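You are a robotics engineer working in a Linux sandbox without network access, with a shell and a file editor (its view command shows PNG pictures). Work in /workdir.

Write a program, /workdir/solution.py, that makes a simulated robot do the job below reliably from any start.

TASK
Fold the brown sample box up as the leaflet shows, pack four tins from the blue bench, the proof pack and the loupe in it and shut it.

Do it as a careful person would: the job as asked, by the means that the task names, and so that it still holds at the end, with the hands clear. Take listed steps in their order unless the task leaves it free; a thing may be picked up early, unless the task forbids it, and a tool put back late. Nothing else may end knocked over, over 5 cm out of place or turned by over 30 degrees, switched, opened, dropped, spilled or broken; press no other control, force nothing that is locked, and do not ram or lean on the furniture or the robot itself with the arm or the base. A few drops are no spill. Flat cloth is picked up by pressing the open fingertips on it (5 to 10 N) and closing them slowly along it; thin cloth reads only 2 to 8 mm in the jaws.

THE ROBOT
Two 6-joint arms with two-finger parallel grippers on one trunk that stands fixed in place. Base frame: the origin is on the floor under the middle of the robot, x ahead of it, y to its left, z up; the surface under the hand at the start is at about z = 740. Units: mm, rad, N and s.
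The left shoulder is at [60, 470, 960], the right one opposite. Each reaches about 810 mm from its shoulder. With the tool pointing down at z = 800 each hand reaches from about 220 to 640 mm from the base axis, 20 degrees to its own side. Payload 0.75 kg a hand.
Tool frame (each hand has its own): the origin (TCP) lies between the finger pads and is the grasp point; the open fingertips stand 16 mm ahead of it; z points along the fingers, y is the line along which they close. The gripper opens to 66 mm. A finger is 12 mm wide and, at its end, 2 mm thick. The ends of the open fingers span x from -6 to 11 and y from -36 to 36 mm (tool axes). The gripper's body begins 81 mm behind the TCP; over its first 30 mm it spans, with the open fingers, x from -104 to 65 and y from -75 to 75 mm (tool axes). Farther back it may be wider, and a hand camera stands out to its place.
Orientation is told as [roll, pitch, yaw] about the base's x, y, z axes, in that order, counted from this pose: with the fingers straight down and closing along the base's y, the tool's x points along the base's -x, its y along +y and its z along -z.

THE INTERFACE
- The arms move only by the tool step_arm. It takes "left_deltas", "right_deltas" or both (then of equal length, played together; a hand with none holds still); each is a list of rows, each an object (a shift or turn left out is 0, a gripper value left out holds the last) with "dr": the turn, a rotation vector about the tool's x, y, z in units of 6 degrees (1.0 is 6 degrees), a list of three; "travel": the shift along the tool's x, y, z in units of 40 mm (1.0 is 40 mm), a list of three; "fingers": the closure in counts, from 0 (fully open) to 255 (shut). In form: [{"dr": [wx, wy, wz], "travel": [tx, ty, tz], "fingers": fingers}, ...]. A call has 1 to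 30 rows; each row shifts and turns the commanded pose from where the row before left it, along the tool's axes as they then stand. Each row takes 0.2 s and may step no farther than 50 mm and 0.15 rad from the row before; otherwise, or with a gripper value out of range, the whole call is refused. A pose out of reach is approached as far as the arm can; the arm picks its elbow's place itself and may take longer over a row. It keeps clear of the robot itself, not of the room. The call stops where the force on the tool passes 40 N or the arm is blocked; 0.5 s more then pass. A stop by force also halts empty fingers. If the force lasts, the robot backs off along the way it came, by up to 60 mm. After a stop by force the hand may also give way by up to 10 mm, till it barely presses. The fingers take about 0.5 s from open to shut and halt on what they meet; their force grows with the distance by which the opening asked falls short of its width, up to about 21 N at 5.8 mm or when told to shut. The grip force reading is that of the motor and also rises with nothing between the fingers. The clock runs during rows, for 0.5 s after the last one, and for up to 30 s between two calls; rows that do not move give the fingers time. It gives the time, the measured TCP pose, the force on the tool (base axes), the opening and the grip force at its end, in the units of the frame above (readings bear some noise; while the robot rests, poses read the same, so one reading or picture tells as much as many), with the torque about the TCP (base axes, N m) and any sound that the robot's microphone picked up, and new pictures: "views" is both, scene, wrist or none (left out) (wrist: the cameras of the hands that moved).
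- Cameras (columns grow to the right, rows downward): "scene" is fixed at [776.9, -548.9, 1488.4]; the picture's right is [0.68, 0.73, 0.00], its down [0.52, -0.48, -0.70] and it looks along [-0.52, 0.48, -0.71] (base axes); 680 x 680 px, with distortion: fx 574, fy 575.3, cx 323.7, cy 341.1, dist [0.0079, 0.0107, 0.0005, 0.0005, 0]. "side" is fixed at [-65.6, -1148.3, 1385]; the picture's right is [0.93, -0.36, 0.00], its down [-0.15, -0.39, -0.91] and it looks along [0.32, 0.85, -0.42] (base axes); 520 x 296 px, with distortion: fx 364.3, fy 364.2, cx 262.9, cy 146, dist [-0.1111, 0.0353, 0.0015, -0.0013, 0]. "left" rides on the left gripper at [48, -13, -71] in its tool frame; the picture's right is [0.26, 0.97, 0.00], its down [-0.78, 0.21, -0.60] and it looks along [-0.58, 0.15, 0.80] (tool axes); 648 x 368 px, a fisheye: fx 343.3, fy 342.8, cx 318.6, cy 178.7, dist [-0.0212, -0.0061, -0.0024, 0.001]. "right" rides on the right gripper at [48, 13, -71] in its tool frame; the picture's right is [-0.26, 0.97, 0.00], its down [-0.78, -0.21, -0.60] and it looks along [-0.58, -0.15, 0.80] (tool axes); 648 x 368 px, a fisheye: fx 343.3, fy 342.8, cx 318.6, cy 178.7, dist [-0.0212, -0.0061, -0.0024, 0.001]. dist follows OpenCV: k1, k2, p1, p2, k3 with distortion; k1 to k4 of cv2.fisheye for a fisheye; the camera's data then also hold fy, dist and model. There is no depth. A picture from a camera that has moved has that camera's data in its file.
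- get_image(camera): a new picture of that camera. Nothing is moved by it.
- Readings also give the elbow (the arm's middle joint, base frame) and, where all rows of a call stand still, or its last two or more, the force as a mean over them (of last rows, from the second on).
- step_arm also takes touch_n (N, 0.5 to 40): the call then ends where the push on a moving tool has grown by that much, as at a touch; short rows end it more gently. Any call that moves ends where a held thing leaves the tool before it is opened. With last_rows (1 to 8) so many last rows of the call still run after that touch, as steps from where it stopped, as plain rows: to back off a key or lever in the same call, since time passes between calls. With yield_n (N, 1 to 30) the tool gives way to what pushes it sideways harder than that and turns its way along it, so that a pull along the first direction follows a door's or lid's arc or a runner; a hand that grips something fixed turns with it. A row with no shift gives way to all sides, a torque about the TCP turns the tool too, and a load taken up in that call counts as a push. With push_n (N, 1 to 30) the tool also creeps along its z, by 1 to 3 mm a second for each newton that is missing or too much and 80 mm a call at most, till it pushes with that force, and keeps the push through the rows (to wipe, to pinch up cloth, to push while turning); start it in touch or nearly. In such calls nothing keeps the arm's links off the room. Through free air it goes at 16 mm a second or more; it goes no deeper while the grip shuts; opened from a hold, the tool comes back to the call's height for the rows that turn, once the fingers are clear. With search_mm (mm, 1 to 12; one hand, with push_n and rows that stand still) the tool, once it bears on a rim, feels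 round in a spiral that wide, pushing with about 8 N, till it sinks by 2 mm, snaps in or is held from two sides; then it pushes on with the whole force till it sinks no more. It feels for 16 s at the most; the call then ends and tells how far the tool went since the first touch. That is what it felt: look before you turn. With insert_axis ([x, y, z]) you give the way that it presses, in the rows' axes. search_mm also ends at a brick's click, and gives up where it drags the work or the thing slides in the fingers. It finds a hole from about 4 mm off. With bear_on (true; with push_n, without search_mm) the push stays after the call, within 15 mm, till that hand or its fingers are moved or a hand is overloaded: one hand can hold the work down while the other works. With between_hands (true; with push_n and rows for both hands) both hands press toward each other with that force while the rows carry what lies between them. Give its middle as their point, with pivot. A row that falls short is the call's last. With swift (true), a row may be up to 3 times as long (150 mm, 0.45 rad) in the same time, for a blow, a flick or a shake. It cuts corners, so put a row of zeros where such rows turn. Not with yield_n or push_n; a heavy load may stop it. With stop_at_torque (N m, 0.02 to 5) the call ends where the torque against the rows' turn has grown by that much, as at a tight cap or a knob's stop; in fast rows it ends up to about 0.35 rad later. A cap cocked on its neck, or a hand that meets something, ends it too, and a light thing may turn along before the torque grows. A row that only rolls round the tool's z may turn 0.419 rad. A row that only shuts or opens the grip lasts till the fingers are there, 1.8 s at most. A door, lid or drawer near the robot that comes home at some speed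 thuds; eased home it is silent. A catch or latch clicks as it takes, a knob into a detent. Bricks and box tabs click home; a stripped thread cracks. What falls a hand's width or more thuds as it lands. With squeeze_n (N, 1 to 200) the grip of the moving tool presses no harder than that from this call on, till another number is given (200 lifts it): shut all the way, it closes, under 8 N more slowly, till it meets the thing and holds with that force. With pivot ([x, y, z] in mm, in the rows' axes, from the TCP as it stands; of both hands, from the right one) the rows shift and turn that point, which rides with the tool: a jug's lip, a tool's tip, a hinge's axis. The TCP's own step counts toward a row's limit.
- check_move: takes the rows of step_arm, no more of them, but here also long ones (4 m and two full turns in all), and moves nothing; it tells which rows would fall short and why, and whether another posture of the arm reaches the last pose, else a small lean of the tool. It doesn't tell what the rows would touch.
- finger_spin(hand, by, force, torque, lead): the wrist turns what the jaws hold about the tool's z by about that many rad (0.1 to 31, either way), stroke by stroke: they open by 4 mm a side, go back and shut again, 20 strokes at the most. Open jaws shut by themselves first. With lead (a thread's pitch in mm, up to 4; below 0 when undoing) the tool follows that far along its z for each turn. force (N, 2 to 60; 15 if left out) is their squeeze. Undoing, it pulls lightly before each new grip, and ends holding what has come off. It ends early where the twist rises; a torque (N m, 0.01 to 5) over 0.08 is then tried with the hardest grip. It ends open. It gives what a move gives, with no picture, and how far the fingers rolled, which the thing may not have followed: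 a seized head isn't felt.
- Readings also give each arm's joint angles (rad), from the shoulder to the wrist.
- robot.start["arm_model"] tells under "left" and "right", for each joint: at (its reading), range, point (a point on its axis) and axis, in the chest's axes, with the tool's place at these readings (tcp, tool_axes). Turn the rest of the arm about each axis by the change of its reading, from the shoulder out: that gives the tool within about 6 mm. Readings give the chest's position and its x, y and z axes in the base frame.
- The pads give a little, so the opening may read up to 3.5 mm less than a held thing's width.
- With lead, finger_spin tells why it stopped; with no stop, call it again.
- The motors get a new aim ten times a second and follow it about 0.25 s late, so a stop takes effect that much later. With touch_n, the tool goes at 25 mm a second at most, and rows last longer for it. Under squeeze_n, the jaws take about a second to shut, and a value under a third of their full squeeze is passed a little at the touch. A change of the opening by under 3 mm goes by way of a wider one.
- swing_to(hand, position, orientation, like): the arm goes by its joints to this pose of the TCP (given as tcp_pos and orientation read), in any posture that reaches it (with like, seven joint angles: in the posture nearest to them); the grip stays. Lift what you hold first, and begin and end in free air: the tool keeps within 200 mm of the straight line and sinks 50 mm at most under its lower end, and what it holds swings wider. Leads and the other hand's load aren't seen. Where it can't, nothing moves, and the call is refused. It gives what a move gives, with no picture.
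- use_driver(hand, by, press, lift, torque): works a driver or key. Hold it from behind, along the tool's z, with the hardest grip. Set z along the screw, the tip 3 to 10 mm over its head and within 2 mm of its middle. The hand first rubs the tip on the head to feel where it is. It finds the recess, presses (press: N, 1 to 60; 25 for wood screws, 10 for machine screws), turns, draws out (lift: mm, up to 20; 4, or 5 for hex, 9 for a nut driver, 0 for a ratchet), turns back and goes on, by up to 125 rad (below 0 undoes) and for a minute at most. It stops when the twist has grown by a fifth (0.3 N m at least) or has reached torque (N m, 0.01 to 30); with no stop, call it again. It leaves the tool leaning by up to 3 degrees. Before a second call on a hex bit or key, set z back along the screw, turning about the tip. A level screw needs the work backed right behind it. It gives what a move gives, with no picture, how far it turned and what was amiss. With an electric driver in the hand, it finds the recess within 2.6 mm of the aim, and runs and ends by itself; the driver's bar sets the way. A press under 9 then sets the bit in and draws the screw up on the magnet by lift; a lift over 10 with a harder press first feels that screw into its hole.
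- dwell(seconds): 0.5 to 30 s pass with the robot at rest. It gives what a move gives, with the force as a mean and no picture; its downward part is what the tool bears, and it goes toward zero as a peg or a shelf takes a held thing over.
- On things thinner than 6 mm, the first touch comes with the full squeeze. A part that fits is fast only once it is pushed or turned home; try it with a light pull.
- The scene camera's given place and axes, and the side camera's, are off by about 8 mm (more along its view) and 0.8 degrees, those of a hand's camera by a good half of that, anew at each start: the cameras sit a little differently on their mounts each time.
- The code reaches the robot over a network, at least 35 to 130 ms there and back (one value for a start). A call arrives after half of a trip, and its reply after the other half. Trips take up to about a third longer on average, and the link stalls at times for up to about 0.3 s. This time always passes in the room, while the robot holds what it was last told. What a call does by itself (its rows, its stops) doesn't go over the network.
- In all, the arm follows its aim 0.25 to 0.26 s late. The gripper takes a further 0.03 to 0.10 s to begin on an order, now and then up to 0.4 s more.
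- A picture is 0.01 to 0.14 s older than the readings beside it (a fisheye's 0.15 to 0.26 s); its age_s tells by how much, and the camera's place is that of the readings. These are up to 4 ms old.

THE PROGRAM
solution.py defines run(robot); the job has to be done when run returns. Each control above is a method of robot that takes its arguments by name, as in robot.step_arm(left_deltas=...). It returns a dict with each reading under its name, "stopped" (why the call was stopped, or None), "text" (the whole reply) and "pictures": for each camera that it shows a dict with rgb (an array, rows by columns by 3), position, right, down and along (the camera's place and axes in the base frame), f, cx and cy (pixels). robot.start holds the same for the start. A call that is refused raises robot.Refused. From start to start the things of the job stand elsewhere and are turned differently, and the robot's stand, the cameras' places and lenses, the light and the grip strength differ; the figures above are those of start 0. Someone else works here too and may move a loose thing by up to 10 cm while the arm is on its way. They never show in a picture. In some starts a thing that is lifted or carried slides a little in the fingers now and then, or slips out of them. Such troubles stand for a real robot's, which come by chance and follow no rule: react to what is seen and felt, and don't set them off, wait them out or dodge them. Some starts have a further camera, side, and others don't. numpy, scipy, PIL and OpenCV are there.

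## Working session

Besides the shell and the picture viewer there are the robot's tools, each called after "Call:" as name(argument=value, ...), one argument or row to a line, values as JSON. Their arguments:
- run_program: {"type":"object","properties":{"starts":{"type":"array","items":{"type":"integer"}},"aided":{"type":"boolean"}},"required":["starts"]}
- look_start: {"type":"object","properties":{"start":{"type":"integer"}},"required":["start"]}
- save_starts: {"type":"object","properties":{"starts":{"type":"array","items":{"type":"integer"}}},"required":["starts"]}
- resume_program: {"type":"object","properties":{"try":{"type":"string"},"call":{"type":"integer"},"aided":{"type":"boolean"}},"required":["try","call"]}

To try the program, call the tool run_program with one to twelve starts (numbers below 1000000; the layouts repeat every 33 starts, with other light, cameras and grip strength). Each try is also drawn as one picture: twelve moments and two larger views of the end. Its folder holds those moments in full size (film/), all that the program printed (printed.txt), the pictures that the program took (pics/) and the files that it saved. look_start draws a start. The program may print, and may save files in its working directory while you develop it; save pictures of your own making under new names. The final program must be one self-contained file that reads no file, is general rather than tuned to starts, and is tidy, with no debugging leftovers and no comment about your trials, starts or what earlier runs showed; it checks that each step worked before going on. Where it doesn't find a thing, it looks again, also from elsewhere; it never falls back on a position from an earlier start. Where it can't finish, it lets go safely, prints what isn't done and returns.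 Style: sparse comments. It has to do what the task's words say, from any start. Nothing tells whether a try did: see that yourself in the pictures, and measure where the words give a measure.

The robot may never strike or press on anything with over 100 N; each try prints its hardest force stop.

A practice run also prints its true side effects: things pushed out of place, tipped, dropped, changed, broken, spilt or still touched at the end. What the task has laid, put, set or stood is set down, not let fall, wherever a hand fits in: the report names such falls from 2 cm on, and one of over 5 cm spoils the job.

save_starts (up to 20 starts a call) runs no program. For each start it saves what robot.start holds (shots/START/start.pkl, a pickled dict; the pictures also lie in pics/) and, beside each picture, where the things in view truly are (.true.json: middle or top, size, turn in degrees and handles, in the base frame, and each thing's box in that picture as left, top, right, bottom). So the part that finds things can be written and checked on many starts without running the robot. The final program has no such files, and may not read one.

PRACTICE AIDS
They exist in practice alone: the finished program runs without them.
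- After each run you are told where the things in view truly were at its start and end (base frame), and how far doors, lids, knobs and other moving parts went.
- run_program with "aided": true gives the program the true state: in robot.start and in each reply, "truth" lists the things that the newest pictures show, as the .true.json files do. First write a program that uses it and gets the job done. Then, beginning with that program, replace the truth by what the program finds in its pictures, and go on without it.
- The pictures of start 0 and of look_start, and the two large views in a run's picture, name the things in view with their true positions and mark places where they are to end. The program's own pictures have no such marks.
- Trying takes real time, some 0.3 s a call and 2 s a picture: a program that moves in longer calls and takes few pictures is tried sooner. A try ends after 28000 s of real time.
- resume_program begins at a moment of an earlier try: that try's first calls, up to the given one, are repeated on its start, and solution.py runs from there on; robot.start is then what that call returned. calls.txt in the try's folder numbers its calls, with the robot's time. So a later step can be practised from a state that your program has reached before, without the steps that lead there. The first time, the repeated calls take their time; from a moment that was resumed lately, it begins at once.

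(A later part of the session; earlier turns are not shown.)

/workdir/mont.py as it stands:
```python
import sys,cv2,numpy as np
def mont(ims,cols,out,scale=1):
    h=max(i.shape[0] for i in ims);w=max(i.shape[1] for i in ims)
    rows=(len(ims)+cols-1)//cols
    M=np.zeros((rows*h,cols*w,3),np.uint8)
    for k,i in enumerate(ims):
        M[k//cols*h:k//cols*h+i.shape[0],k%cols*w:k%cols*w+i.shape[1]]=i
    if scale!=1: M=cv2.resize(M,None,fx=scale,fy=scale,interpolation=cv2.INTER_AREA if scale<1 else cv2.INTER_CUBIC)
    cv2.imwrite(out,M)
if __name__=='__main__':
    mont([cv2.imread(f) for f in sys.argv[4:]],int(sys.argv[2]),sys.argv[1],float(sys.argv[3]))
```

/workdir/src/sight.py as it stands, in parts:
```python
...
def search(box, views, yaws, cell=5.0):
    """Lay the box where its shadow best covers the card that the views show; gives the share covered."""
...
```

```bash
cd /workdir && cat src/sight.py
```

```text
BENCH, CARD = 740.0, 2.8
SIDE, END, EAR, WALL, LID, WING = 96.3, 81.5, 78.2, 45.0, 153.2, 92.1


def mirrored(half):
    return half + [(-u, v) for u, v in half[::-1]]


def panels():
    """The flat blank: name -> parent, a point of the crease, the way out from it, outline."""
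    parts = {
        'base': (None, (0, 0), X, mirrored([(SIDE, -END), (SIDE, END)])),
        'front': ('base', (0, -END), -Y, mirrored([(95, -126.9), (95, -END)])),
        'top': ('front', (0, -126.9), -Y, mirrored([(93.2, -133.5), (93.5, -126.9)])),
        'inner': ('top', (0, -133.5), -Y, mirrored([(37, -174.9), (39.1, -177.8), (69.1, -177.8), (71, -174.8),
                                                   (90.4, -174.8), (93.2, -133.5)])),
        'back': ('base', (0, END), Y, mirrored([(95, END), (95, 126.5)])),
        'lid': ('back', (0, 126.5), Y, mirrored([(WING, 126.5), (WING, 279.4)])),
        'flap': ('lid', (0, 279.7), Y, mirrored([(86.5, 279.4), (74.9, 314.6)]))}
    for s, name in ((1, 'far'), (-1, 'near')):
        def flip(outline):
            return [(s * u, v) for u, v in outline[::s]]
        parts[name + ' side'] = ('base', (s * SIDE, 0), s * X,
                                 flip([(SIDE, -EAR), (140.6, -EAR), (140.6, EAR), (SIDE, EAR)]))
        parts[name + ' front ear'] = (name + ' side', (0, -EAR), -Y, flip(
            [(98.5, -EAR), (98.5, -135.8), (128.7, -135.6), (138.7, -116.1), (138.6, -EAR)]))
        parts[name + ' back ear'] = (name + ' side', (0, EAR), Y, flip(
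            [(138.6, EAR), (138.8, 110), (128.7, 129.8), (98.6, 129.8), (98.6, EAR)]))
        parts[name + ' wing'] = ('lid', (s * WING, 0), s * X, flip(
            [(WING, 131.5), (102.6, 135.4), (114.9, 147.9), (128.2, 171.7), (128.2, 257.1), (WING, 271.3)]))
    return parts


def rim_points(outline, step=4.0):
    """Points along an outline and the way out from each; none counts near a corner."""
    corners = np.c_[np.array(outline, float), np.zeros(len(outline))]
    points, normals = [], []
    for a, b in zip(corners, np.roll(corners, -1, 0)):
        length = np.linalg.norm(b - a)
        for t in np.linspace(0, 1, int(length / step) + 1, endpoint=False):
            points.append(a + (b - a) * t)
            normals.append(np.cross(unit(b - a), Z) * (t > 0))
    return np.array(points), np.array(normals)


PANELS = panels()
NAMES = list(PANELS)
RIMS = [rim_points(PANELS[name][3]) for name in NAMES]
RIM_POINT, RIM_OUT = (np.concatenate(column) for column in zip(*RIMS))
RIM_PANEL = np.concatenate([np.full(len(rim[0]), i) for i, rim in enumerate(RIMS)])
CARRIED_BY = np.eye(len(NAMES))
for child in NAMES[1:]:
    CARRIED_BY[NAMES.index(child)] += CARRIED_BY[NAMES.index(PANELS[child][0])]


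FINGER_SEEN = np.array([[7.3, 33.5, 15.5], [2.5, 39, 0]])
FINGER_HULL = np.array([(x, y, z) for z, xs, ys in ((17, (-7, 9), (-1, 4)), (-6, (-15, 16), (0, 14)),
                                                    (-29, (-22, 22), (2, 24)), (-54, (-30, 27), (4, 27)),
                                                    (-70, (-30, 28), (0, 43))) for x in xs for y in ys], float)


class Box:
    """Where the box lies (x, y, yaw) and how far each crease is folded."""

    def __init__(self, place):
        self.folds = Unknown(np.full(len(NAMES), 1e-4))
        self.lay(place)

    def lay(self, place):
        self.place = Unknown([30, 30, 0.15], place)

    def moved(self, place):
        box = Box(place)
        box.folds = self.folds
        return box

    def point(self, at):
        centre, turn = self.frame
        return centre + np.asarray(at, float) @ turn.T

    @property
    def frame(self):
        return np.r_[self.place.value[:2], BENCH], rot(Z * self.place.value[2])

    def __getitem__(self, name):
        return np.degrees(self.folds.value[NAMES.index(name)])

    def expect(self, name, degrees, spread):
        i = NAMES.index(name)
        self.folds.value[i] = self.folds.expected[i] = np.radians(degrees)
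        self.folds.spread[i] = np.radians(spread)

    def shape(self):
        """Rim points with their outward and face normals, and each crease's point and axis."""
        centre, turn = self.frame
        frames, creases = {None: (centre + Z * CARD / 2, turn)}, []
        for (name, (parent, at, out, _)), angle in zip(PANELS.items(), self.folds.value):
            (p, R), at, axis = frames[parent], np.r_[at, 0.0], np.cross(out, Z)
            folded = R @ rot(axis * angle)
            frames[name] = (p + R @ at - folded @ at, folded)
            creases.append((p + R @ at, R @ axis))
        p, R = (np.array([frames[name][k] for name in NAMES])[RIM_PANEL] for k in (0, 1))
        return (p + np.einsum('nij,nj->ni', R, RIM_POINT), np.einsum('nij,nj->ni', R, RIM_OUT), R[:, :, 2],
                np.array(creases))


class Camera:
    def __init__(self, joints=None):
        self.joints = joints
        self.mount = Unknown([4, 4, 6] + [0.005] * 3 if joints else [12] * 3 + [0.02] * 3)
        self.card = None


class View:
    """A picture, and where its camera truly stood."""

    def __init__(self, camera, picture, arm=None):
        self.camera, self.picture = camera, picture
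        self.rgb = cv2.GaussianBlur(np.asarray(picture['rgb'], np.float32), (0, 0), 0.7)
        self.given = (np.array(picture['position'], float),
                      Rot.from_matrix(np.c_[picture['right'], picture['down'], picture['along']]).as_matrix())
        self.hand = arm and (arm.name, arm.q + FLEX * gravity(arm.name, arm.q), arm.seen, chain(arm.name, arm.q)[0])
        self.slack = Unknown([0.5] * 3 + [0.002] * 3 if arm else [0.2] * 3 + [0.0004] * 3)
        self.opening = arm and arm.opening
        self.edges = self.tips = None
        self.place()
        self.colours()

    def place(self):
        p, R = self.given
        if self.hand:
            name, q, seen, modelled = self.hand
            tcp, axes, points, joints = chain(name, q + self.camera.joints.value)
            turn = axes @ seen[1].T
            self.tool = tcp + seen[0] - modelled, axes
            p, R = self.tool[0] + turn @ (p - seen[0]), turn @ R
            self.by_joints = np.r_[np.cross(joints, p - points).T, joints.T]
        self.by_mount = np.kron(np.eye(2), R)
        shift = self.by_mount @ self.camera.mount.value + self.slack.value
        self.eye, self.axes = p + shift[:3], rot(shift[3:]) @ R

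    def project(self, points):
        x, y, z = np.moveaxis((points - self.eye) @ self.axes, -1, 0)
        lens = self.picture
        k = lens.get('dist', np.zeros(5))
        if lens.get('model') == 'fisheye':
            r = np.hypot(x, y) + 1e-9
            t = np.arctan2(r, z)
            scale = t * np.polyval([k[3], k[2], k[1], k[0], 1], np.minimum(t * t, 1.7)) / r
            a, b = x * scale, y * scale
        else:
            x, y = np.clip(np.array([x, y]) / np.maximum(z, 1), -3, 3)
            r2 = np.minimum(x * x + y * y, 1.2)
            scale = np.polyval([k[4], k[1], k[0], 1], r2)
            a = x * scale + 2 * k[2] * x * y + k[3] * (r2 + 2 * x * x)
            b = y * scale + 2 * k[3] * x * y + k[2] * (r2 + 2 * y * y)
        return np.stack([lens['f'] * a + lens['cx'], lens.get('fy', lens['f']) * b + lens['cy']], -1)

    def tones(self):
        log = np.log(self.rgb + 4)
        return np.dstack([log[..., 0] - log[..., 2], log @ np.float32([-0.5, 1, -0.5]), self.rgb.max(-1)])

    def card_tones(self, box=None):
        if box:
            tones = self.tones()[cv2.erode(self.silhouette(box), np.ones((7, 7))) * self.unhidden() > 0]
        else:
            tones = sample(self.tones(), self.project(grid(250, 560, -220, 300, 4, BENCH)))
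        return tones[(tones[..., 0] > 0.16) & (tones[..., 0] < 0.9) & (tones[..., 2] > 80)]

    def colours(self):
        """Balance white on the card, and tell card (+1) from open background (-1) and from dark parts (0)."""
        if self.camera.card is None:
            tones = self.card_tones()
            self.camera.card = np.median(tones, 0) if len(tones) > 150 else None
        warm, green, bright = np.moveaxis(self.tones(), -1, 0)
        card = np.array([0.45, 0.035, 190]) if self.camera.card is None else self.camera.card
        warm, green = warm - card[0], green - card[1]
        cast, tint = card[0] - 0.4, card[1] - 0.03
        self.balanced = self.rgb * np.exp([-cast / 2, -tint, cast / 2]).astype(np.float32)
        is_card = (warm > -0.17 - 0.12 * (bright > 250)) & (warm < 0.3) & (np.abs(green) < 0.09) & (bright > 35)
        is_open = (warm < -0.3) & ((bright > 0.6 * card[2]) | (warm < -0.53) & (bright > 50))
        self.kind = is_card.astype(np.float32) - is_open

    def bare_bench(self):
        """Blue, and the glare that runs out of blue without an edge."""
        log = np.log(cv2.GaussianBlur(self.balanced, (0, 0), 1.2) + 25)
        blue = (log[..., 2] - log[..., 0] > 0.13) & (log[..., 1] > log[..., 0]) & (self.rgb[..., 2] > 60)
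        slope = np.sqrt(np.sum(cv2.Sobel(log, -1, 1, 0) ** 2 + cv2.Sobel(log, -1, 0, 1) ** 2, -1)) / 8
        patches = ndimage.label(ndimage.binary_opening(slope < 0.014, iterations=2))[0]
        share = np.bincount(patches.ravel(), blue.ravel()) / np.maximum(np.bincount(patches.ravel()), 1)
        return np.float32(blue | ndimage.binary_dilation((patches > 0) & (share[patches] > 0.05), iterations=3))

    def unhidden(self):
        clear = np.pad(np.ones(np.subtract(self.kind.shape, 6), np.float32), 3)
        for s in (-1, 1) if self.hand else ():
            finger = self.project(self.tool[0] + ((FINGER_HULL + Y * self.opening / 2) * [1, s, 1]) @ self.tool[1].T)
            cv2.fillConvexPoly(clear, cv2.convexHull(finger.astype(np.int32)), 0)
        return clear

    def silhouette(self, box):
        points, _, faces, _ = box.shape()
        mask = np.zeros(self.kind.shape, np.uint8)
        for side in (-1, 0, 1):
            pixels = np.round(self.project(points + faces * side * CARD / 2) * 8).astype(np.int32)
            for i in range(len(NAMES)):
                cv2.fillPoly(mask, [pixels[RIM_PANEL == i]], 1, shift=3)
        return mask

    def find_edges(self, box, reach):
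        """Seek the card's edge across the outline that the box should show, so many pixels either way."""
        points, outs, faces, _ = box.shape()
        pixels = self.project(points)
        along = unit(self.project(points + np.cross(faces, outs)) - pixels)
        across = along[:, ::-1] * [1, -1]
        across *= np.sign(np.sum(across * (self.project(points + outs) - pixels), 1))[:, None]
        side = np.sign(np.sum(across * (self.project(points + faces) - pixels), 1)) * CARD / 2
        side[points[:, 2] + faces[:, 2] * side < BENCH + 0.5] = 0
        pixels = self.project(points + faces * side[:, None])
        beyond = pixels[:, None] + across[:, None] * np.array([2.5, 4.5])[:, None]
        index = np.flatnonzero(outs.any(1) & (sample(self.silhouette(box), beyond).max(1) == 0))
        steps = np.arange(-reach - 3, reach + 3.1, 0.5)
        lines = pixels[index, None] + across[index, None] * steps[:, None]
        kind, warm = sample(self.kind, lines), sample(self.balanced[..., 0] - self.balanced[..., 2], lines)
        drop = warm[:, 5:-7] - warm[:, 7:-5]
        score = drop * (kind[:, :-12] > 0.7) * (kind[:, 12:] < -0.7) / (1 + (steps[6:-6] / reach) ** 2)
        best, rows = np.clip(score.argmax(1), 1, drop.shape[1] - 2), np.arange(len(index))
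        before, peak, after = (drop[rows, best + d] for d in (-1, 0, 1))
        found = steps[6:-6][best] + 0.25 * np.clip((after - before) / np.maximum(2 * peak - before - after, 1e-3), -1, 1)
        good = score[rows, best] > 4
        index = index[good]
        self.edges = box, index, side[index, None], pixels[index] + across[index] * found[good, None], across[index], reach

    def term(self, calibrate):
        box, index, side, hits, across, reach = self.edges
        points, _, faces, creases = box.shape()
        points = points[index] + faces[index] * side
        pixels = self.project(points)
        self.misses = np.sum((hits - pixels) * across, 1)
        weight = 0.4 / np.sqrt(1 + (self.misses / max(0.6, reach / 6)) ** 2) / max(1, reach / 6)
        slope = np.stack([np.sum((self.project(points + 0.1 * e) - pixels) * across, 1) for e in (X, Y, Z)], 1)
        slope *= 10 * weight[:, None]
        by_eye = -np.c_[slope, np.cross(points - self.eye, slope)]
        swing = np.cross(creases[:, 1], points[:, None] - creases[:, 0])
        slopes = {self.slack: by_eye, box.place: np.c_[slope[:, :2], np.cross(points - box.frame[0], slope)[:, 2]],
                  box.folds: np.sum(swing * slope[:, None], 2) * CARRIED_BY[RIM_PANEL[index]]}
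        if calibrate:
            slopes[self.camera.mount] = by_eye @ self.by_mount
            if self.hand:
                slopes[self.camera.joints] = by_eye @ self.by_joints
        return self.misses * weight, slopes

    def find_fingers(self, others):
        """The open fingers are what stays dark in all pictures of this camera."""
        usual = np.percentile([view.rgb.max(-1) for view in others], 70, 0)
        row, col = np.indices(usual.shape)
        self.tips = []
        for s in (-1, 1):
            tip, inner = self.project(self.tool[0] + (FINGER_SEEN * [1, s, 1]) @ self.tool[1].T)
            near = np.hypot(col - tip[0], row - tip[1]) < 30
            dark = np.argwhere(near & (usual <= np.percentile(usual[near], [3, 70]).mean()))[:, ::-1]
            self.tips.append(dark[np.argsort(dark @ (tip - inner))[-5:]].mean(0))

    def tip_term(self):
        points = self.tool[0] + (FINGER_SEEN[0] * [[1, -1, 1], [1, 1, 1]]) @ self.tool[1].T
        pixels = self.project(points)
        misses = (self.tips - pixels).ravel()
        weight = 0.8 / np.sqrt(1 + (misses / 4) ** 4)
        slope = np.stack([self.project(points + 0.1 * e) - pixels for e in (X, Y, Z)], -1) * 10
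        by_eye = -np.dstack([slope, np.cross(points[:, None] - self.eye, slope)]).reshape(4, 6)
        return misses * weight, {self.camera.mount: by_eye @ self.by_mount * weight[:, None]}

    def agreement(self, box):
        """How much of the box's silhouette shows card, less what shows open background."""
        return np.sum(self.kind * self.silhouette(box))

    def discord(self, box):
        """Pixels in and just round the box's silhouette that speak against it, and for it."""
        inside = self.silhouette(box)
        around = cv2.dilate(inside, np.ones((13, 13))) - cv2.dilate(inside, np.ones((5, 5)))
        within = cv2.erode(inside, np.ones((5, 5))) - cv2.erode(inside, np.ones((13, 13)))
        votes = np.r_[self.kind[within > 0], -self.kind[around > 0]]
        return np.array([np.sum(votes < 0), np.sum(votes > 0)])


def grid(x0, x1, y0, y1, cell, z):
    x, y = np.meshgrid(np.arange(x0, x1, cell), np.arange(y0, y1, cell))
    return np.dstack([x, y, np.full(x.shape, z)])


def sample(image, pixels):
    if not pixels.size:
        return np.zeros(pixels.shape[:2], np.float32)
    return cv2.remap(image, pixels.astype(np.float32), None, cv2.INTER_LINEAR)


def adjust(views, calibrate=False):
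    for _ in range(2):
        solve([view.term(calibrate) for view in views] + [view.tip_term() for view in views if view.tips])
        for view in views:
            view.place()


def match(box, views, reaches, earlier=None):
    """Fit the box to new views; with a list of earlier ones, calibrate the cameras and arms on them all."""
    for reach in reaches:
        for view in views:
            view.find_edges(box, reach if view.hand else max(3, reach / 2))
        adjust(views + (earlier or []), earlier is not None)


def align(view, seen, box):
    """Shift a view so that the blank, as seen in it, falls on the box."""
    centre, turn = box.frame[0], Z * (box.place.value[2] - seen[2])
    view.slack.value = np.r_[centre + rot(turn) @ (view.eye - np.r_[seen[:2], BENCH]) - view.eye, turn]
    view.place()


def search(box, views, yaws, cell=5.0):
    """Lay the box where its shadow best covers the card that the views show; gives the share covered."""
    plane, half = grid(-200, 1050, -750, 750, cell, BENCH + CARD), int(400 / cell)
    seen = [sample(view.kind, view.project(plane)) for view in views]
    best = -1, box.place.value.copy()
    for yaw in yaws:
        box.place.value[2], scores, total = yaw, 0, 0
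        points = box.shape()[0]
        for view, kind in zip(views, seen):
            shadow = view.eye + (points - view.eye) * (BENCH + CARD - view.eye[2]) / (points[:, 2:] - view.eye[2])
            corners = np.round(((shadow[:, :2] - box.place.value[:2]) / cell + half) * 8).astype(np.int32)
            mask = np.zeros((2 * half + 1,) * 2, np.float32)
            for i in range(len(NAMES)):
                cv2.fillPoly(mask, [corners[RIM_PANEL == i]], 1, shift=3)
            scores, total = scores + cv2.matchTemplate(kind, mask, cv2.TM_CCORR), total + mask.sum()
        _, score, _, (col, row) = cv2.minMaxLoc(scores / total)
        if score > best[0]:
            best = score, np.r_[plane[row + half, col + half, :2], yaw]
    box.lay(best[1])
    return best[0]


def seek(box, views, name, likely, low, high):
    """Take the angle of a crease that suits the views best, or the likely one where they cannot tell."""
    angles, scores = np.r_[likely, np.arange(low, high + 1, 8)], []
    for angle in angles:
        box.expect(name, angle, 6)
        scores.append(sum(view.agreement(box) for view in views) - 1.5 * abs(angle - likely))
    box.expect(name, angles[np.argmax(scores)], 6)


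def misfit(box, views):
    against, in_favour = sum(view.discord(box) for view in views)
    return (against + 50) / (against + in_favour + 50)


def blank_in(view):
    box = Box([400, 0, 0])
    share = search(box, [view], np.radians(np.arange(-90, 91, 3)))
    return share, box


def has_moved(before, after):
    share, box = blank_in(before)
    match(box, [before], (20, 12, 6, 4))
    first = box.place.value.copy()
    match(box, [after], (20, 12, 6, 4))
    shifted = (np.abs(box.place.value - first) > [3, 3, 0.02]).any()
    return share > 0.3 and (shifted or misfit(box, [after]) > misfit(box, [before]) + 0.15)


def calibrate(views):
    """Fit the flat blank, the cameras' mounts and the arms' joint errors to all views together."""
    box, done = None, []
    cameras = {view.camera: [other for other in views if other.camera is view.camera] for view in views}
    for own in cameras.values():
        own.sort(key=lambda view: -np.sum(sample(view.kind, view.project(grid(200, 650, -350, 400, 10, BENCH))) > 0))
        share, seen = blank_in(own[0])
        require(share > 0.15, 'the flat blank is not in sight')
        box = box or Box(seen.place.value)
        align(own[0], seen.place.value, box)
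    for rank in itertools.zip_longest(*cameras.values()):
        for view in filter(None, rank):
            view.place()
            match(box, [view], (30, 20, 12, 6, 4) if len(done) < 14 else (16, 8, 4), done)
            done.append(view)
    for camera, own in cameras.items():
        tones = np.concatenate([view.card_tones(box) for view in own])
        require(len(tones), 'the flat blank is not in sight')
        camera.card = np.median(tones, 0)
        for view in own:
            view.colours()
        if camera.joints:
            own[0].find_fingers(own)
    match(box, views, (6, 4, 3), [])
    return box
```

```bash
cd /workdir && ls runs | tail -12 && ls runs/047_start57 && grep -n "STEP" runs/047_start57/log.txt && awk '/STEP 20/{f=1} f' runs/047_start57/log.txt | cut -c1-190 | head -70
```

```text
046_start38
046_start39
046_start40
046_start41
046_start42
046_start43
047_start44
047_start45
047_start46
047_start49
047_start53
047_start57
calls.txt
film
film.png
log.txt
pics
printed.txt
rec.pkl
solution.py
states.pkl
1:STEP 0 find the blank and the things call 0
26:STEP 1 make room round the blank call 22
28:STEP 2 raise the near side call 22
85:STEP 3 raise the far side call 71
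179:STEP 4 fold the near back ear in call 153
210:STEP 5 fold the far back ear in call 179
222:STEP 6 fold the near front ear in call 188
241:STEP 7 fold the far front ear in call 204
252:STEP 8 raise the front wall call 212
278:STEP 9 roll the inner wall over call 235
305:STEP 10 raise the back wall call 259
327:STEP 11 fold the far wing in call 278
339:STEP 12 fold the near wing in call 287
351:STEP 13 fold the flap in call 296
385:STEP 14 pack thing 1 of 6 call 323
406:STEP 15 pack thing 2 of 6 call 340
429:STEP 16 pack thing 3 of 6 call 359
453:STEP 17 pack thing 4 of 6 call 379
476:STEP 18 pack thing 5 of 6 call 398
500:STEP 19 pack thing 6 of 6 call 418
523:STEP 20 shut the lid call 437
STEP 20 shut the lid call 437
438 945s locate:2>look:3 L(-13,300,219) e(-0.3,0.1,0.7) F(9,-4,1) w65.5
  LOC (372.1,-11.4,-0.0) back=9 fbe=87 ffe=65 flap=93 front=91 fs=88 fw=80 inner=90 nbe=87 nfe=64 ns=90 nw=79 top=90 mis 0.016 [406, 302, 234]
  TRU box 368 -7 741 y1 t0 flap=79 front=89 fw=79 inner=87 lid=-2 nfe=90 nw=79 top=92
439 949s shut:19>pin:5 R(10,-75,84) e(-0.1,-1.3,-0.2) F(2,1,3) w65.9
440 950s shut:19>pin:7 R(10,-75,60) e(-0.7,-1.2,-0.2) F(-2,-3,4) w65.9
441 950s shut:19>pin:8
442 952s shut:19>pin:9 R(10,-75,52) e(1.0,1.4,1.6) F(-5,-4,4) w65.9
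443 953s shut:19>pin:10 R(10,-75,52) e(2.6,1.9,-3.6) F(1,0,14) w65.9
444 956s shut:20 L(-10,269,211) e(-0.3,-1.4,1.5) F(7,-3,0) w65.5
445 959s shut:21>jaws:7 L(-10,293,36) e(-0.4,0.2,-1.1) F(2,-0,5) w65.5
446 961s shut:22>jaws:7 L(-10,215,90) e(-0.2,0.8,-1.1) F(-1,-1,-8) w65.7
447 968s shut:23>jaws:7 L(38,-23,165) e(2.2,1.2,-4.5) F(-9,10,2) w65.7
448 973s shut:24 L(75,12,112) e(1.1,-0.3,-3.3) F(-12,7,4) w65.5
449 974s shut:27 R(10,-75,52) e(1.1,2.2,-3.2) F(3,3,-2) w65.9
450 977s shut:28 R(-70,-120,190) e(-0.1,2.8,1.5) F(1,1,-7) w65.9
451 979s shut:32 R(-75,46,155) e(0.1,2.4,0.3) F(-5,-15,-2) w65.9
452 980s shut:33 R(-75,10,123) e(2.2,1.8,2.1) F(6,17,-1) w65.9
453 982s shut:36 L(59,12,112) e(-1.0,2.8,-5.0) F(20,-9,-6) w65.9 R(-59,10,123) e(1.5,3.0,1.2) F(-10,-15,0) w65.9
454 984s shut:37 L(59,-7,82) e(0.2,0.8,-2.5) F(-4,8,6) w65.9 R(-59,-14,90) e(2.6,1.7,0.1) F(2,14,-5) w65.9
455 986s shut:40 L(73,-7,82) e(-2.2,-1.3,-3.7) F(-15,11,4) w65.7 R(-73,-14,90) e(1.7,2.7,2.0) F(5,12,-4) w65.9
456 990s shut:42 R(-30,-21,162) e(1.9,2.2,1.0) F(-8,-13,-2) w65.9
457 991s shut:43 R(-30,-40,127) e(3.5,0.6,0.9) F(10,18,-1) w65.9
458 992s shut:44
459 993s shut:44
460 994s shut:44
461 995s shut:45 R(-30,-54,100) e(-1.8,0.8,2.5) F(9,15,-2) w65.9
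462 997s shut:46 L(73,4,104) e(-1.2,-0.3,-5.6) F(15,-13,-6) w65.5
463 998s shut:47 L(86,29,132) e(1.8,-0.3,-6.8) F(16,-11,-5) w65.5
464 1000s shut:49 L(0,120,66) e(1.6,0.0,-1.8) F(8,-5,-7) w65.5
465 1001s shut:50 L(-30,105,23) e(-0.4,1.9,-3.1) F(2,0,4) w65.5
466 1002s shut:51
467 1003s shut:51
468 1004s shut:51
469 1005s shut:52 L(-30,88,23) e(-0.0,0.9,-3.5) F(-4,5,4) w65.5
470 1008s shut:55 L(-30,88,23) e(-3.9,-2.2,-3.8) F(-2,4,3) w65.5 R(-30,-35,82) e(-0.5,2.5,-0.2) F(-7,-14,2) w65.9
471 1010s shut:56 R(-30,-40,57) e(-1.3,2.2,3.0) F(8,9,-2) w65.9
472 1012s shut:59 L(-30,88,23) e(-2.2,-0.6,-4.3) F(-3,2,1) w65.5 R(-30,-46,54) e(-0.6,11.2,23.7) F(2,7,14) w66.1
473 1013s shut:60 R(-30,-46,54) e(-0.0,10.4,21.0) F(-7,-10,18) w66.2
474 1024s shut:61
475 1025s shut:62 R(-30,-46,54) e(0.6,10.4,19.5) F(-2,0,8) w66.1
476 1026s shut:63 L(-0,130,80) e(-1.7,0.0,-1.9) F(0,-1,-6) w65.5 R(-30,-46,144) e(-3.3,0.3,-0.9) F(1,2,-7) w65.9
477 1030s shut:64
478 1037s locate:2>look:3 L(-12,301,219) e(2.3,-1.6,0.4) F(1,-1,-5) w65.5 R(-12,-278,219) e(2.2,1.2,0.1) F(6,4,-1) w65.9
  LOC (377.3,-19.0,-0.5) back=60 fbe=90 ffe=62 flap=90 front=88 fs=88 fw=90 inner=90 lid=86 nbe=90 nfe=62 ns=90 nw=90 top=90 mis 0.079 [256, 250, 248]
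  TRU box 374 -14 741 y0 t0 back=81 ffe=90 flap=79 front=89 inner=86 nbe=89 nfe=90 top=93
  TROUBLE the lid springs up again
479 1038s look_again:2>retreat:6 L(-18,307,219) e(-0.1,0.3,-2.1) F(-3,1,0) w65.5 R(-13,-270,219) e(-0.1,-0.1,0.1) F(6,4,-2) w65.9
480 1039s look_again:2>retreat:12 L(-20,309,219) e(1.1,-1.2,-0.9) F(9,-5,0) w65.5
481 1040s look_again:2>retreat:13
482 1041s look_again:2>retreat:6
483 1042s look_again:2>retreat:12 R(-15,-271,219) e(0.3,1.4,1.1) F(8,5,-0) w65.9
484 1042s look_again:2>retreat:13
485 1044s locate:2>look:3
  LOC (377.8,-18.9,-0.5) back=80 fbe=90 ffe=62 flap=90 front=89 fs=89 fw=90 inner=90 lid=65 nbe=90 nfe=62 ns=90 nw=90 top=90 mis 0.028 [288, 271, 238]
  TRU box 374 -14 741 y0 t0 back=81 ffe=90 flap=79 front=89 inner=86 nbe=89 nfe=90 top=93
486 1045s locate:2>look:3
  LOC (377.6,-18.8,-0.4) back=81 fbe=90 ffe=62 flap=90 front=89 fs=89 fw=90 inner=90 lid=63 nbe=90 nfe=62 ns=90 nw=90 top=90 mis 0.027 [286, 272, 237]
  TRU box 374 -14 741 y0 t0 back=81 ffe=90 flap=79 front=89 inner=86 nbe=89 nfe=90 top=93
487 1052s shut:30 L(75,65,158) e(1.5,-0.4,-2.9) F(-12,7,1) w65.5 R(-70,-120,190) e(0.4,0.8,-2.7) F(-4,-5,-1) w65.9
488 1054s shut:31 L(75,12,112) e(-0.6,1.2,-2.2) F(-13,9,4) w65.5
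489 1056s shut:32 R(-75,46,155) e(-1.7,0.0,-2.8) F(-5,-15,-2) w65.9
490 1057s shut:33 R(-75,10,123) e(1.1,2.0,-1.7) F(6,16,-1) w65.9
491 1059s shut:36 L(59,12,112) e(-15.0,-8.0,-1.8) F(18,-12,-6) w65.7 R(-59,10,123) e(14.8,-7.8,-0.3) F(-7,-12,1) w65.9
492 1061s shut:37 L(59,-7,82) e(-16.2,-7.5,-2.7) F(-13,11,4) w65.7 R(-59,-14,90) e(15.0,-5.1,2.7) F(6,12,-4) w65.9
493 1062s shut:40 L(73,-7,82) e(-0.2,1.1,-1.7) F(-16,12,2) w65.5 R(-73,-14,90) e(3.7,0.9,1.2) F(6,12,-3) w65.9
494 1066s shut:42 R(-30,-21,162) e(0.1,0.8,-0.8) F(-10,-15,-2) w65.9
495 1068s shut:43 R(-30,-40,127) e(0.7,-0.8,0.3) F(10,18,-1) w65.9
496 1070s shut:45 R(-30,-54,100) e(0.0,0.5,1.5) F(9,14,-2) w65.9
497 1071s shut:46 L(73,4,104) e(0.6,0.9,-1.9) F(18,-14,-6) w65.5
```

```bash
cd /workdir && ls runs/047_start57/film runs/047_start57/pics | head -150 | tr '\n' ' '; cat v.py; cat runs/047_start57/printed.txt | head -40
```

```text
runs/047_start57/film: 00_0s.png 01_47s.png 02_125s.png 03_201s.png 04_302s.png 05_417s.png 06_585s.png 07_699s.png 08_762s.png 09_902s.png 10_1044s.png 11_1110s.png  runs/047_start57/pics: 000_left.json 000_left.png 000_right.json 000_right.png 000_scene.json 000_scene.png 000_side.json 000_side.png 001_left.json 001_left.png 001_right.json 001_right.png 001_scene.json 001_scene.png 002_left.json 002_left.png 003_left.json 003_left.png 004_left.json 004_left.png 006_left.json 006_left.png 007_left.json 007_left.png 008_left.json 008_left.png 010_left.json 010_left.png 011_left.json 011_left.png 012_left.json 012_left.png 014_left.json 014_left.png 015_right.json 015_right.png 017_right.json 017_right.png 018_right.json 018_right.png 019_right.json 019_right.png 021_right.json 021_right.png 022_right.json 022_right.png 023_right.json 023_right.png 025_right.json 025_right.png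 026_right.json 026_right.png 028_right.json 028_right.png 029_left.json 029_left.png 029_right.json 029_right.png 029_scene.json 029_scene.png 047_left.json 047_left.png 047_right.json 047_right.png 047_scene.json 047_scene.png 057_left.json 057_left.png 057_right.json 057_right.png 057_scene.json 057_scene.png 089_right.json 089_right.png 089_scene.json 089_scene.png 100_left.json 100_left.png 100_right.json 100_right.png 100_scene.json 100_scene.png 109_left.json 109_left.png 109_right.json 109_right.png 109_scene.json 109_scene.png 139_right.json 139_right.png 139_scene.json 139_scene.png 147_left.json 147_left.png 147_right.json 147_right.png 147_scene.json 147_scene.png 179_right.json 179_right.png 179_scene.json 179_scene.png 189_left.json 189_left.png 189_right.json 189_right.png 189_scene.json 189_scene.png 207_left.json 207_left.png 207_scene.json 207_scene.png 217_left.json 217_left.png 217_scene.json 217_scene.png 234_right.json 234_right.png 234_scene.json 234_scene.png 242_right.json 242_right.png 242_scene.json 242_scene.png 266_right.json 266_right.png 266_scene.json 266_scene.png 291_right.json 291_right.png 291_scene.json 291_scene.png 311_left.json 311_left.png 311_scene.json # v.py run cam-regex cols scale [crop x0 y0 x1 y1 for scene]
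import sys,glob,re,cv2,os
from mont import mont
d=sorted(glob.glob('runs/*'))[-1] if sys.argv[1]=='.' else glob.glob(f'runs/{int(sys.argv[1]):03d}_*')[0]
fs=[f for f in sorted(glob.glob(d+'/pics/*.png')) if re.search(sys.argv[2],os.path.basename(f)) and not os.path.basename(f).startswith('000')]
ims=[]
for f in fs:
    im=cv2.imread(f)
    if 'scene' in f and len(sys.argv)>5:
        x0,y0,w=map(int,sys.argv[5:8]);im=cv2.resize(im[y0:y0+w*368//648,x0:x0+w],(648,368),interpolation=cv2.INTER_CUBIC)
    cv2.putText(im,os.path.basename(f)[:-4],(5,20),0,.6,(0,255,255),2);ims.append(im)
print(len(ims));mont(ims,int(sys.argv[3]),'view/a.png',float(sys.argv[4]))
Could not raise the near side: stopped in row 11 (right hand): the force on the tool passed its limit at 40 N (the readings are from after the stop); the commanded pose is now the measured one
Could not raise the far side: it does not stand
Could not shut the lid: the lid springs up again
Could not shut the lid: the lid springs up again
FAILED 20 shut the lid
```

```bash
cd /workdir && ls runs/047_start57/pics | grep png | tail -22 | tr '\n' ' '; cat > v.py <<'E'
# v.py RUNDIR-suffix cam-regex cols scale [crop x0 y0 w for scene]
import sys,glob,re,cv2,os
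from mont import mont
a=sys.argv[1]
d=sorted(glob.glob('runs/*'))[-1] if a=='.' else glob.glob('runs/%03d_start%s'%(int(a.split('_')[0]),a.split('_')[1] if '_' in a else '*'))[0]
fs=[f for f in sorted(glob.glob(d+'/pics/*.png')) if re.search(sys.argv[2],os.path.basename(f)) and not os.path.basename(f).startswith('000')]
ims=[]
for f in fs:
    im=cv2.imread(f)
    if 'scene' in f:
        x0,y0,w=map(int,sys.argv[5:8]) if len(sys.argv)>5 else (170,215,400);im=cv2.resize(im[y0:y0+w*368//648,x0:x0+w],(648,368),interpolation=cv2.INTER_CUBIC)
    cv2.putText(im,os.path.basename(f)[:-4],(5,20),0,.6,(0,255,255),2);ims.append(im)
print(len(ims));mont(ims,int(sys.argv[3]),'view/a.png',float(sys.argv[4]))
E
```

```text
432_scene.png 435_left.png 452_left.png 452_scene.png 455_left.png 471_left.png 471_scene.png 472_left.png 472_right.png 472_scene.png 513_left.png 513_right.png 513_scene.png 520_left.png 520_right.png 520_scene.png 521_left.png 521_right.png 521_scene.png 549_left.png 549_right.png 549_scene.png 
```

```bash
cd /workdir && python3 v.py 47_57 '^(472|513|549)' 3 0.9
```

```text
9
```

View /workdir/view/a.png

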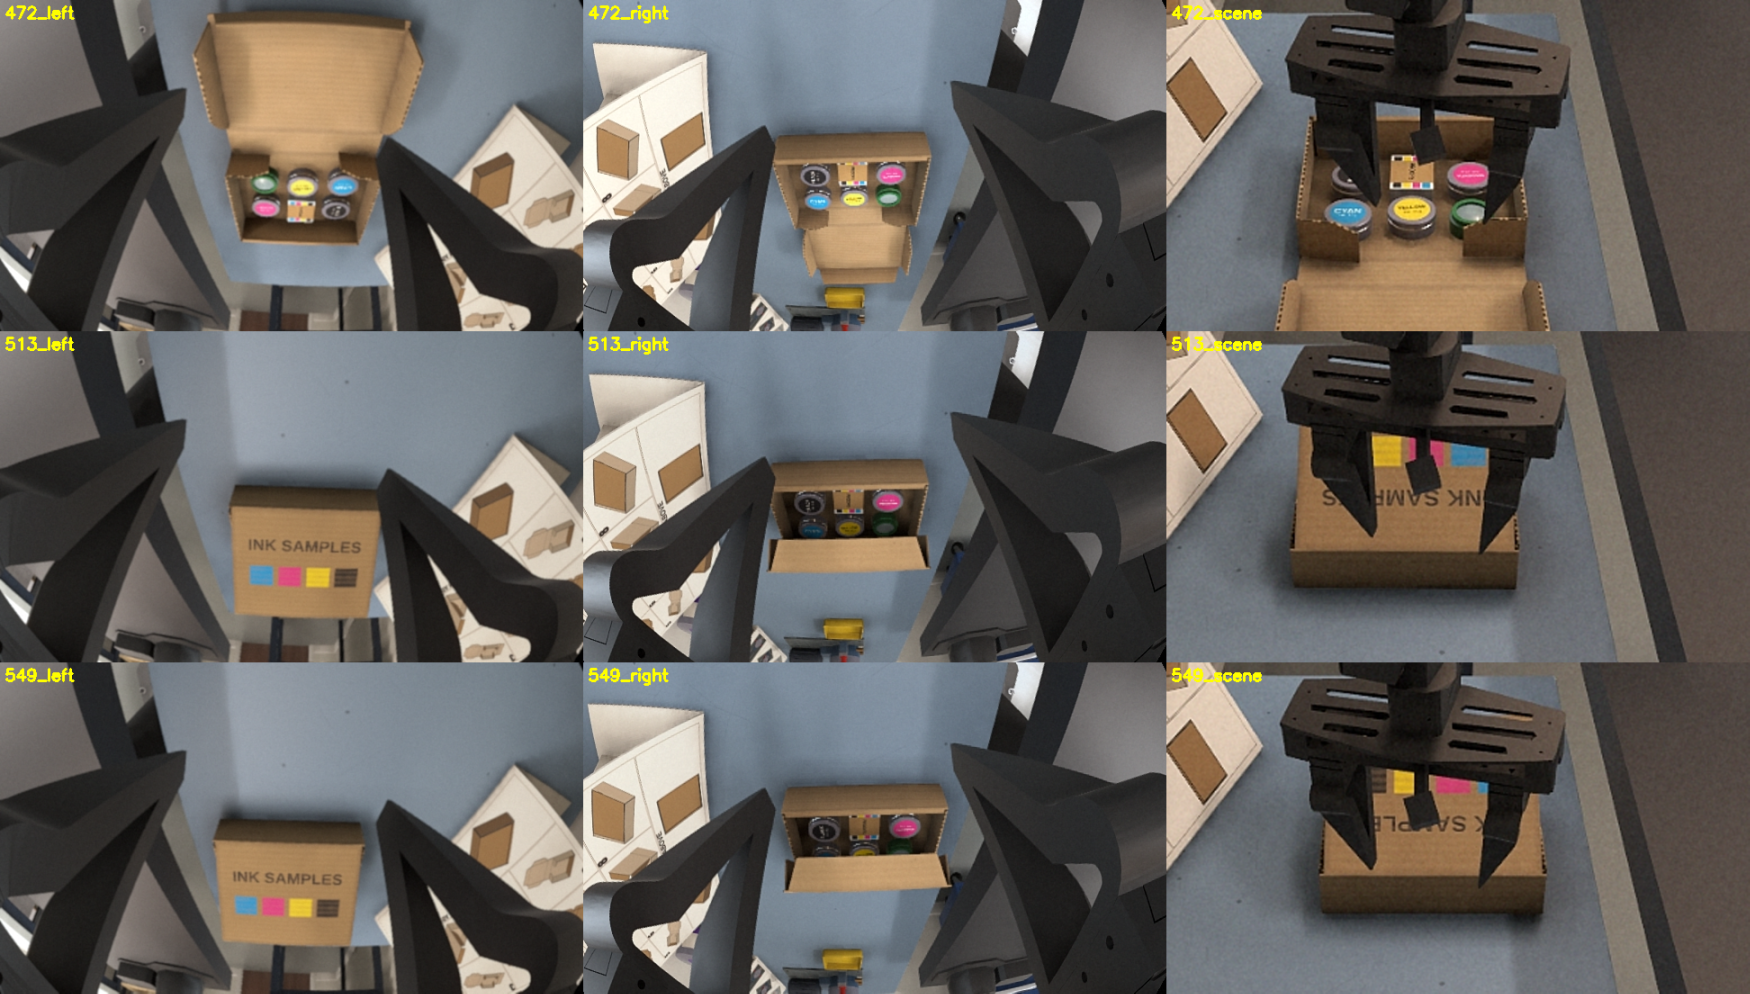

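```bash
cd /workdir && awk '/^497 /{f=1} f' runs/047_start57/log.txt | cut -c1-170 | head -24; sed -n 179,240p runs/047_start57/log.txt | cut -c1-170
```

```text
497 1071s shut:46 L(73,4,104) e(0.6,0.9,-1.9) F(18,-14,-6) w65.5
498 1072s shut:47 L(86,29,132) e(1.7,2.8,-1.4) F(18,-13,-4) w65.5
499 1074s shut:49 L(-0,120,66) e(-0.7,1.0,-0.4) F(9,-5,-6) w65.5
500 1076s shut:50 L(-30,105,23) e(0.4,1.3,-2.1) F(2,-1,4) w65.5
501 1076s shut:51
502 1077s shut:51
503 1078s shut:51
504 1080s shut:52 L(-30,88,23) e(-0.5,0.2,0.3) F(-5,5,4) w65.5
505 1082s shut:55 L(-30,88,23) e(-2.5,-1.7,-0.0) F(-3,4,2) w65.5 R(-30,-35,82) e(0.4,1.5,-0.5) F(-7,-13,4) w65.9
506 1084s shut:56 R(-30,-40,57) e(0.2,2.1,1.7) F(7,8,-2) w65.9
507 1086s shut:59 L(-30,88,23) e(-1.1,-1.1,-0.1) F(-2,2,4) w65.5 R(-30,-46,54) e(1.2,12.6,25.3) F(2,6,15) w66.1
508 1087s shut:60 R(-30,-46,54) e(1.9,12.2,24.1) F(-2,-3,20) w66.1
509 1098s shut:61
510 1099s shut:62 R(-30,-46,54) e(2.7,12.5,23.5) F(-4,-6,10) w66.2
511 1100s shut:63 L(-0,130,80) e(-2.9,0.4,0.6) F(1,-1,-7) w65.5 R(-30,-46,144) e(-0.8,0.4,0.5) F(1,2,-6) w65.9
512 1104s shut:64
513 1110s locate:2>look:3 L(-20,308,219) e(2.6,0.5,0.4) F(1,-1,-5) w65.5 R(-16,-271,219) e(3.0,2.3,-0.5) F(9,4,0) w65.9
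  LOC (355.4,-27.9,0.1) back=59 fbe=90 ffe=62 flap=90 front=86 fs=90 fw=90 inner=90 lid=90 nbe=90 nfe=62 ns=89 nw=90 top=90 mis 0.082 [283, 449, 213]
  TRU box 350 -23 741 y1 t0 back=82 ffe=90 flap=79 front=89 inner=86 lid=65 nfe=90 top=93
  TROUBLE the lid springs up again
STEP 4 fold the near back ear in call 153
154 328s drag:5>let_go:3 L(4,60,7) e(2.4,-1.4,0.3) F(0,-1,0) w65.9
155 330s drag:5>let_go:7 L(4,60,87) e(-1.5,1.2,-0.7) F(1,-2,-7) w65.9
156 332s fold_ear:6>drag:12 L(4,147,81) e(0.8,-1.6,1.0) F(2,-1,-6) w0.0 R(3,-56,81) e(-1.7,-2.8,-2.7) F(-6,-8,3) w0.0
157 334s fold_ear:6>drag:13 L(4,147,12) e(0.2,-1.7,-1.1) F(2,-1,4) w0.0 R(3,-56,12) e(0.8,-1.0,-0.2) F(2,2,4) w0.0
158 335s fold_ear:6>drag:14 L(4,147,3) e(0.3,-1.5,0.1) F(2,-2,8) w0.0 R(3,-56,3) e(0.9,-0.8,0.5) F(0,-2,9) w0.0
159 336s fold_ear:6>drag:16 L(4,147,3) e(0.4,-1.5,0.2) F(-0,-4,13) w0.0 R(3,-56,3) e(1.2,-0.7,0.4) F(-8,-6,19) w0.0
160 338s fold_ear:6>drag:17 L(5,148,3) e(1.6,0.2,-0.0) F(3,-6,12) w0.0 R(16,-54,3) e(-5.3,1.2,0.3) F(-15,-13,21) w0.0
161 339s fold_ear:6>drag:18 L(5,148,3) e(1.6,0.4,0.1) F(2,-1,6) w0.0 R(16,-54,3) e(-5.0,1.5,0.4) F(-6,-4,10) w0.0
162 341s fold_ear:6>drag:19 L(5,148,81) e(0.9,-0.0,1.0) F(0,-1,-6) w0.0 R(16,-54,81) e(0.8,-1.0,-2.5) F(1,0,-6) w0.0
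163 344s locate:2>look:3 L(-8,300,219) e(-0.2,-1.9,-0.7) F(7,-3,-2) w65.9 R(-8,-280,219) e(0.7,2.0,-1.3) F(9,4,-0) w65.9
  LOC (363.5,-7.5,-2.1) fs=84 nbe=-6 nfe=-7 ns=84 mis 0.002 [270, 312, 243]
  TRU box 359 -3 741 y-1 t0 
164 347s fold_ear:7>pin:5 R(0,-68,84) e(-0.2,2.2,-1.8) F(2,-0,4) w65.9
165 349s fold_ear:7>pin:7 R(-0,-68,15) e(0.1,1.2,-2.1) F(-6,-4,6) w65.9
166 350s fold_ear:7>pin:8
167 350s fold_ear:7>pin:8
168 351s fold_ear:7>pin:8
169 352s fold_ear:7>pin:9 R(-0,-68,7) e(2.1,-0.2,0.6) F(-3,-4,6) w65.9
170 354s fold_ear:7>pin:10 R(-0,-68,7) e(6.4,1.6,-0.1) F(-5,-4,27) w65.9
171 360s fold_ear:18 L(-86,119,77) e(1.4,-1.4,1.0) F(-3,5,3) w65.9
172 361s fold_ear:19 L(-86,119,27) e(-0.3,1.3,-0.0) F(1,-1,3) w65.9
173 363s fold_ear:20>clamp:1 L(-86,119,27) e(-0.3,1.5,-1.0) F(-1,2,4) w2.0
174 369s fold_ear:21 L(-79,40,27) e(-0.4,-1.7,-0.9) F(5,-11,-10) w2.0
175 377s fold_ear:22
176 380s fold_ear:24 L(-54,81,27) e(3.3,0.2,-2.3) F(7,-13,-10) w1.8
177 382s fold_ear:25 L(-54,81,27) e(3.4,0.3,-2.1) F(-1,1,0) w24.8
178 383s fold_ear:26 L(-54,81,77) e(1.7,0.3,-0.9) F(1,-3,-6) w24.8
179 387s locate:2>look:3 L(-14,297,219) e(-0.8,-1.2,3.1) F(9,-6,-1) w65.7
  LOC (363.6,-6.8,-2.2) fs=84 nbe=87 nfe=-7 ns=85 mis 0.004 [276, 268]
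  TRU box 359 -3 741 y-1 t0 fs=84 nbe=87 nfe=-7 ns=85
STEP 5 fold the far back ear in call 179
180 390s fold_ear:18 L(86,119,77) e(0.9,-1.9,-0.9) F(-8,7,2) w65.7
181 391s fold_ear:19 L(86,119,27) e(0.3,-0.4,0.3) F(1,-0,3) w65.7
182 393s fold_ear:20>clamp:1 L(86,119,27) e(-0.2,0.2,-1.0) F(-2,4,3) w1.8
183 399s fold_ear:21 L(79,40,27) e(-0.2,-3.5,-2.7) F(-9,8,2) w2.0
184 408s fold_ear:22
185 411s fold_ear:24 L(54,81,27) e(-1.8,-0.9,-3.4) F(9,-14,-9) w1.8
186 412s fold_ear:25 L(54,81,27) e(-0.7,-2.0,0.6) F(9,-12,-6) w24.8
187 413s fold_ear:26 L(54,81,77) e(-0.6,-2.0,-0.7) F(0,-2,-6) w24.8
188 417s locate:2>look:3 L(-15,296,219) e(1.8,-0.3,-0.6) F(8,-3,-0) w65.7
  LOC (363.9,-6.9,-2.2) fbe=87 fs=85 nbe=87 nfe=-7 ns=85 mis 0.003 [292, 268]
  TRU box 359 -3 741 y-1 t0 fbe=87 fs=84 nfe=-7 ns=85
STEP 6 fold the near front ear in call 188
189 420s fold_ear:9>pin:5 L(-0,64,84) e(1.3,-0.1,-2.5) F(-6,5,3) w39.8
190 422s fold_ear:9>pin:7 L(-0,64,15) e(1.1,-2.1,-0.9) F(-6,6,6) w39.8
191 423s fold_ear:9>pin:8
192 423s fold_ear:9>pin:8
193 425s fold_ear:9>pin:9 L(-0,64,7) e(0.4,2.0,2.1) F(-6,4,5) w39.8
194 426s fold_ear:9>pin:10 L(-0,64,7) e(4.8,2.1,-0.6) F(-3,1,23) w39.8
195 432s fold_ear:18 R(-86,-119,77) e(-5.7,-9.4,-17.3) F(0,-0,-6) w65.9
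196 434s fold_ear:19 R(-86,-119,27) e(-6.9,-10.9,-15.9) F(-0,0,4) w65.9
197 435s fold_ear:20>clamp:1 R(-86,-119,27) e(-3.9,-11.5,-16.7) F(2,-0,3) w2.0
198 440s fold_ear:21 R(-57,-64,27) e(5.3,-8.0,-17.5) F(2,2,1) w3.1
199 442s fold_ear:24 R(-59,-98,27) e(-0.6,-10.1,-16.9) F(9,13,-5) w2.0
200 443s fold_ear:25 R(-59,-98,27) e(-0.6,-9.7,-16.9) F(0,1,-1) w24.9
201 445s fold_ear:26 R(-59,-98,77) e(-3.1,-9.7,-19.7) F(2,-1,-7) w24.9
202 446s look:2>let_go:3 R(-59,-98,77) e(2.4,-0.5,-1.0) F(1,-0,-7) w24.9
203 447s look:2>let_go:7 R(-59,-98,84) e(2.2,-0.5,-1.9) F(-0,0,-7) w24.9
204 452s locate:2>look:3 R(7,-283,219) e(2.6,1.9,-0.5) F(9,5,-1) w65.8
  LOC (357.5,-12.4,-4.0) fbe=87 fs=84 nbe=87 nfe=62 ns=85 mis 0.004 [261, 323]
  TRU box 353 -8 741 y-3 t0 fbe=87 fs=84 nbe=87 ns=85
```

```bash
cd /workdir && head -c 1500 runs/047_start57/calls.txt; echo; sed -n 170,176p runs/047_start57/calls.txt | cut -c1-400
```

```text
1 3.3 s step_arm
2 6.0 s step_arm
3 8.2 s step_arm
4 10.0 s step_arm
5 12.3 s step_arm
6 14.3 s step_arm
7 16.6 s step_arm
8 18.8 s step_arm
9 21.1 s step_arm
10 23.9 s step_arm
11 26.7 s step_arm
12 29.2 s step_arm
13 31.4 s step_arm
14 33.3 s step_arm
15 35.6 s step_arm
16 37.7 s step_arm
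17 39.9 s step_arm
18 42.1 s step_arm
19 44.4 s step_arm
20 47.2 s step_arm
21 50.1 s step_arm
22 54.2 s step_arm
23 79.0 s step_arm
24 80.6 s step_arm
25 81.8 s step_arm
26 82.9 s step_arm
27 85.7 s step_arm
28 86.7 s step_arm
29 90.1 s step_arm
30 92.3 s step_arm
31 93.1 s swing_to
32 95.2 s step_arm
33 98.5 s step_arm
34 100.8 s step_arm
35 101.5 s swing_to
36 103.0 s step_arm
37 106.2 s step_arm
38 107.8 s step_arm
39 109.0 s step_arm
40 110.2 s step_arm
41 112.8 s step_arm
42 114.0 s step_arm
43 115.4 s step_arm
44 118.4 s step_arm
45 121.6 s step_arm
46 123.4 s step_arm
47 124.2 s step_arm
48 125.0 s step_arm
49 125.8 s step_arm
50 127.0 s step_arm
51 129.0 s step_arm
52 131.6 s step_arm
53 133.4 s step_arm
54 134.2 s step_arm
55 135.7 s step_arm
56 137.1 s step_arm
57 137.9 s step_arm
58 139.3 s step_arm
59 140.3 s step_arm
60 141.7 s step_arm
61 142.9 s step_arm
62 143.7 s step_arm
63 144.4 s step_arm
64 146.2 s step_arm
65 148.0 s step_arm
66 149.8 s step_arm
67 151.8 s step_arm
68 153.2 s step_arm
69 165.8 s dwell
70 168.4 s step_arm
71 171.4 s step_arm
72 173.7 s step_arm
73 175.1 s step_arm
74 177.8 s step_arm
75 179.4 s step_arm
76 180.6 s step_arm
77 181.8 s step_arm
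78 185.2
170 354.2 s step_arm
171 359.6 s step_arm
172 361.0 s step_arm
173 362.6 s step_arm
174 368.9 s step_arm
175 377.4 s dwell
176 380.4 s step_arm
```

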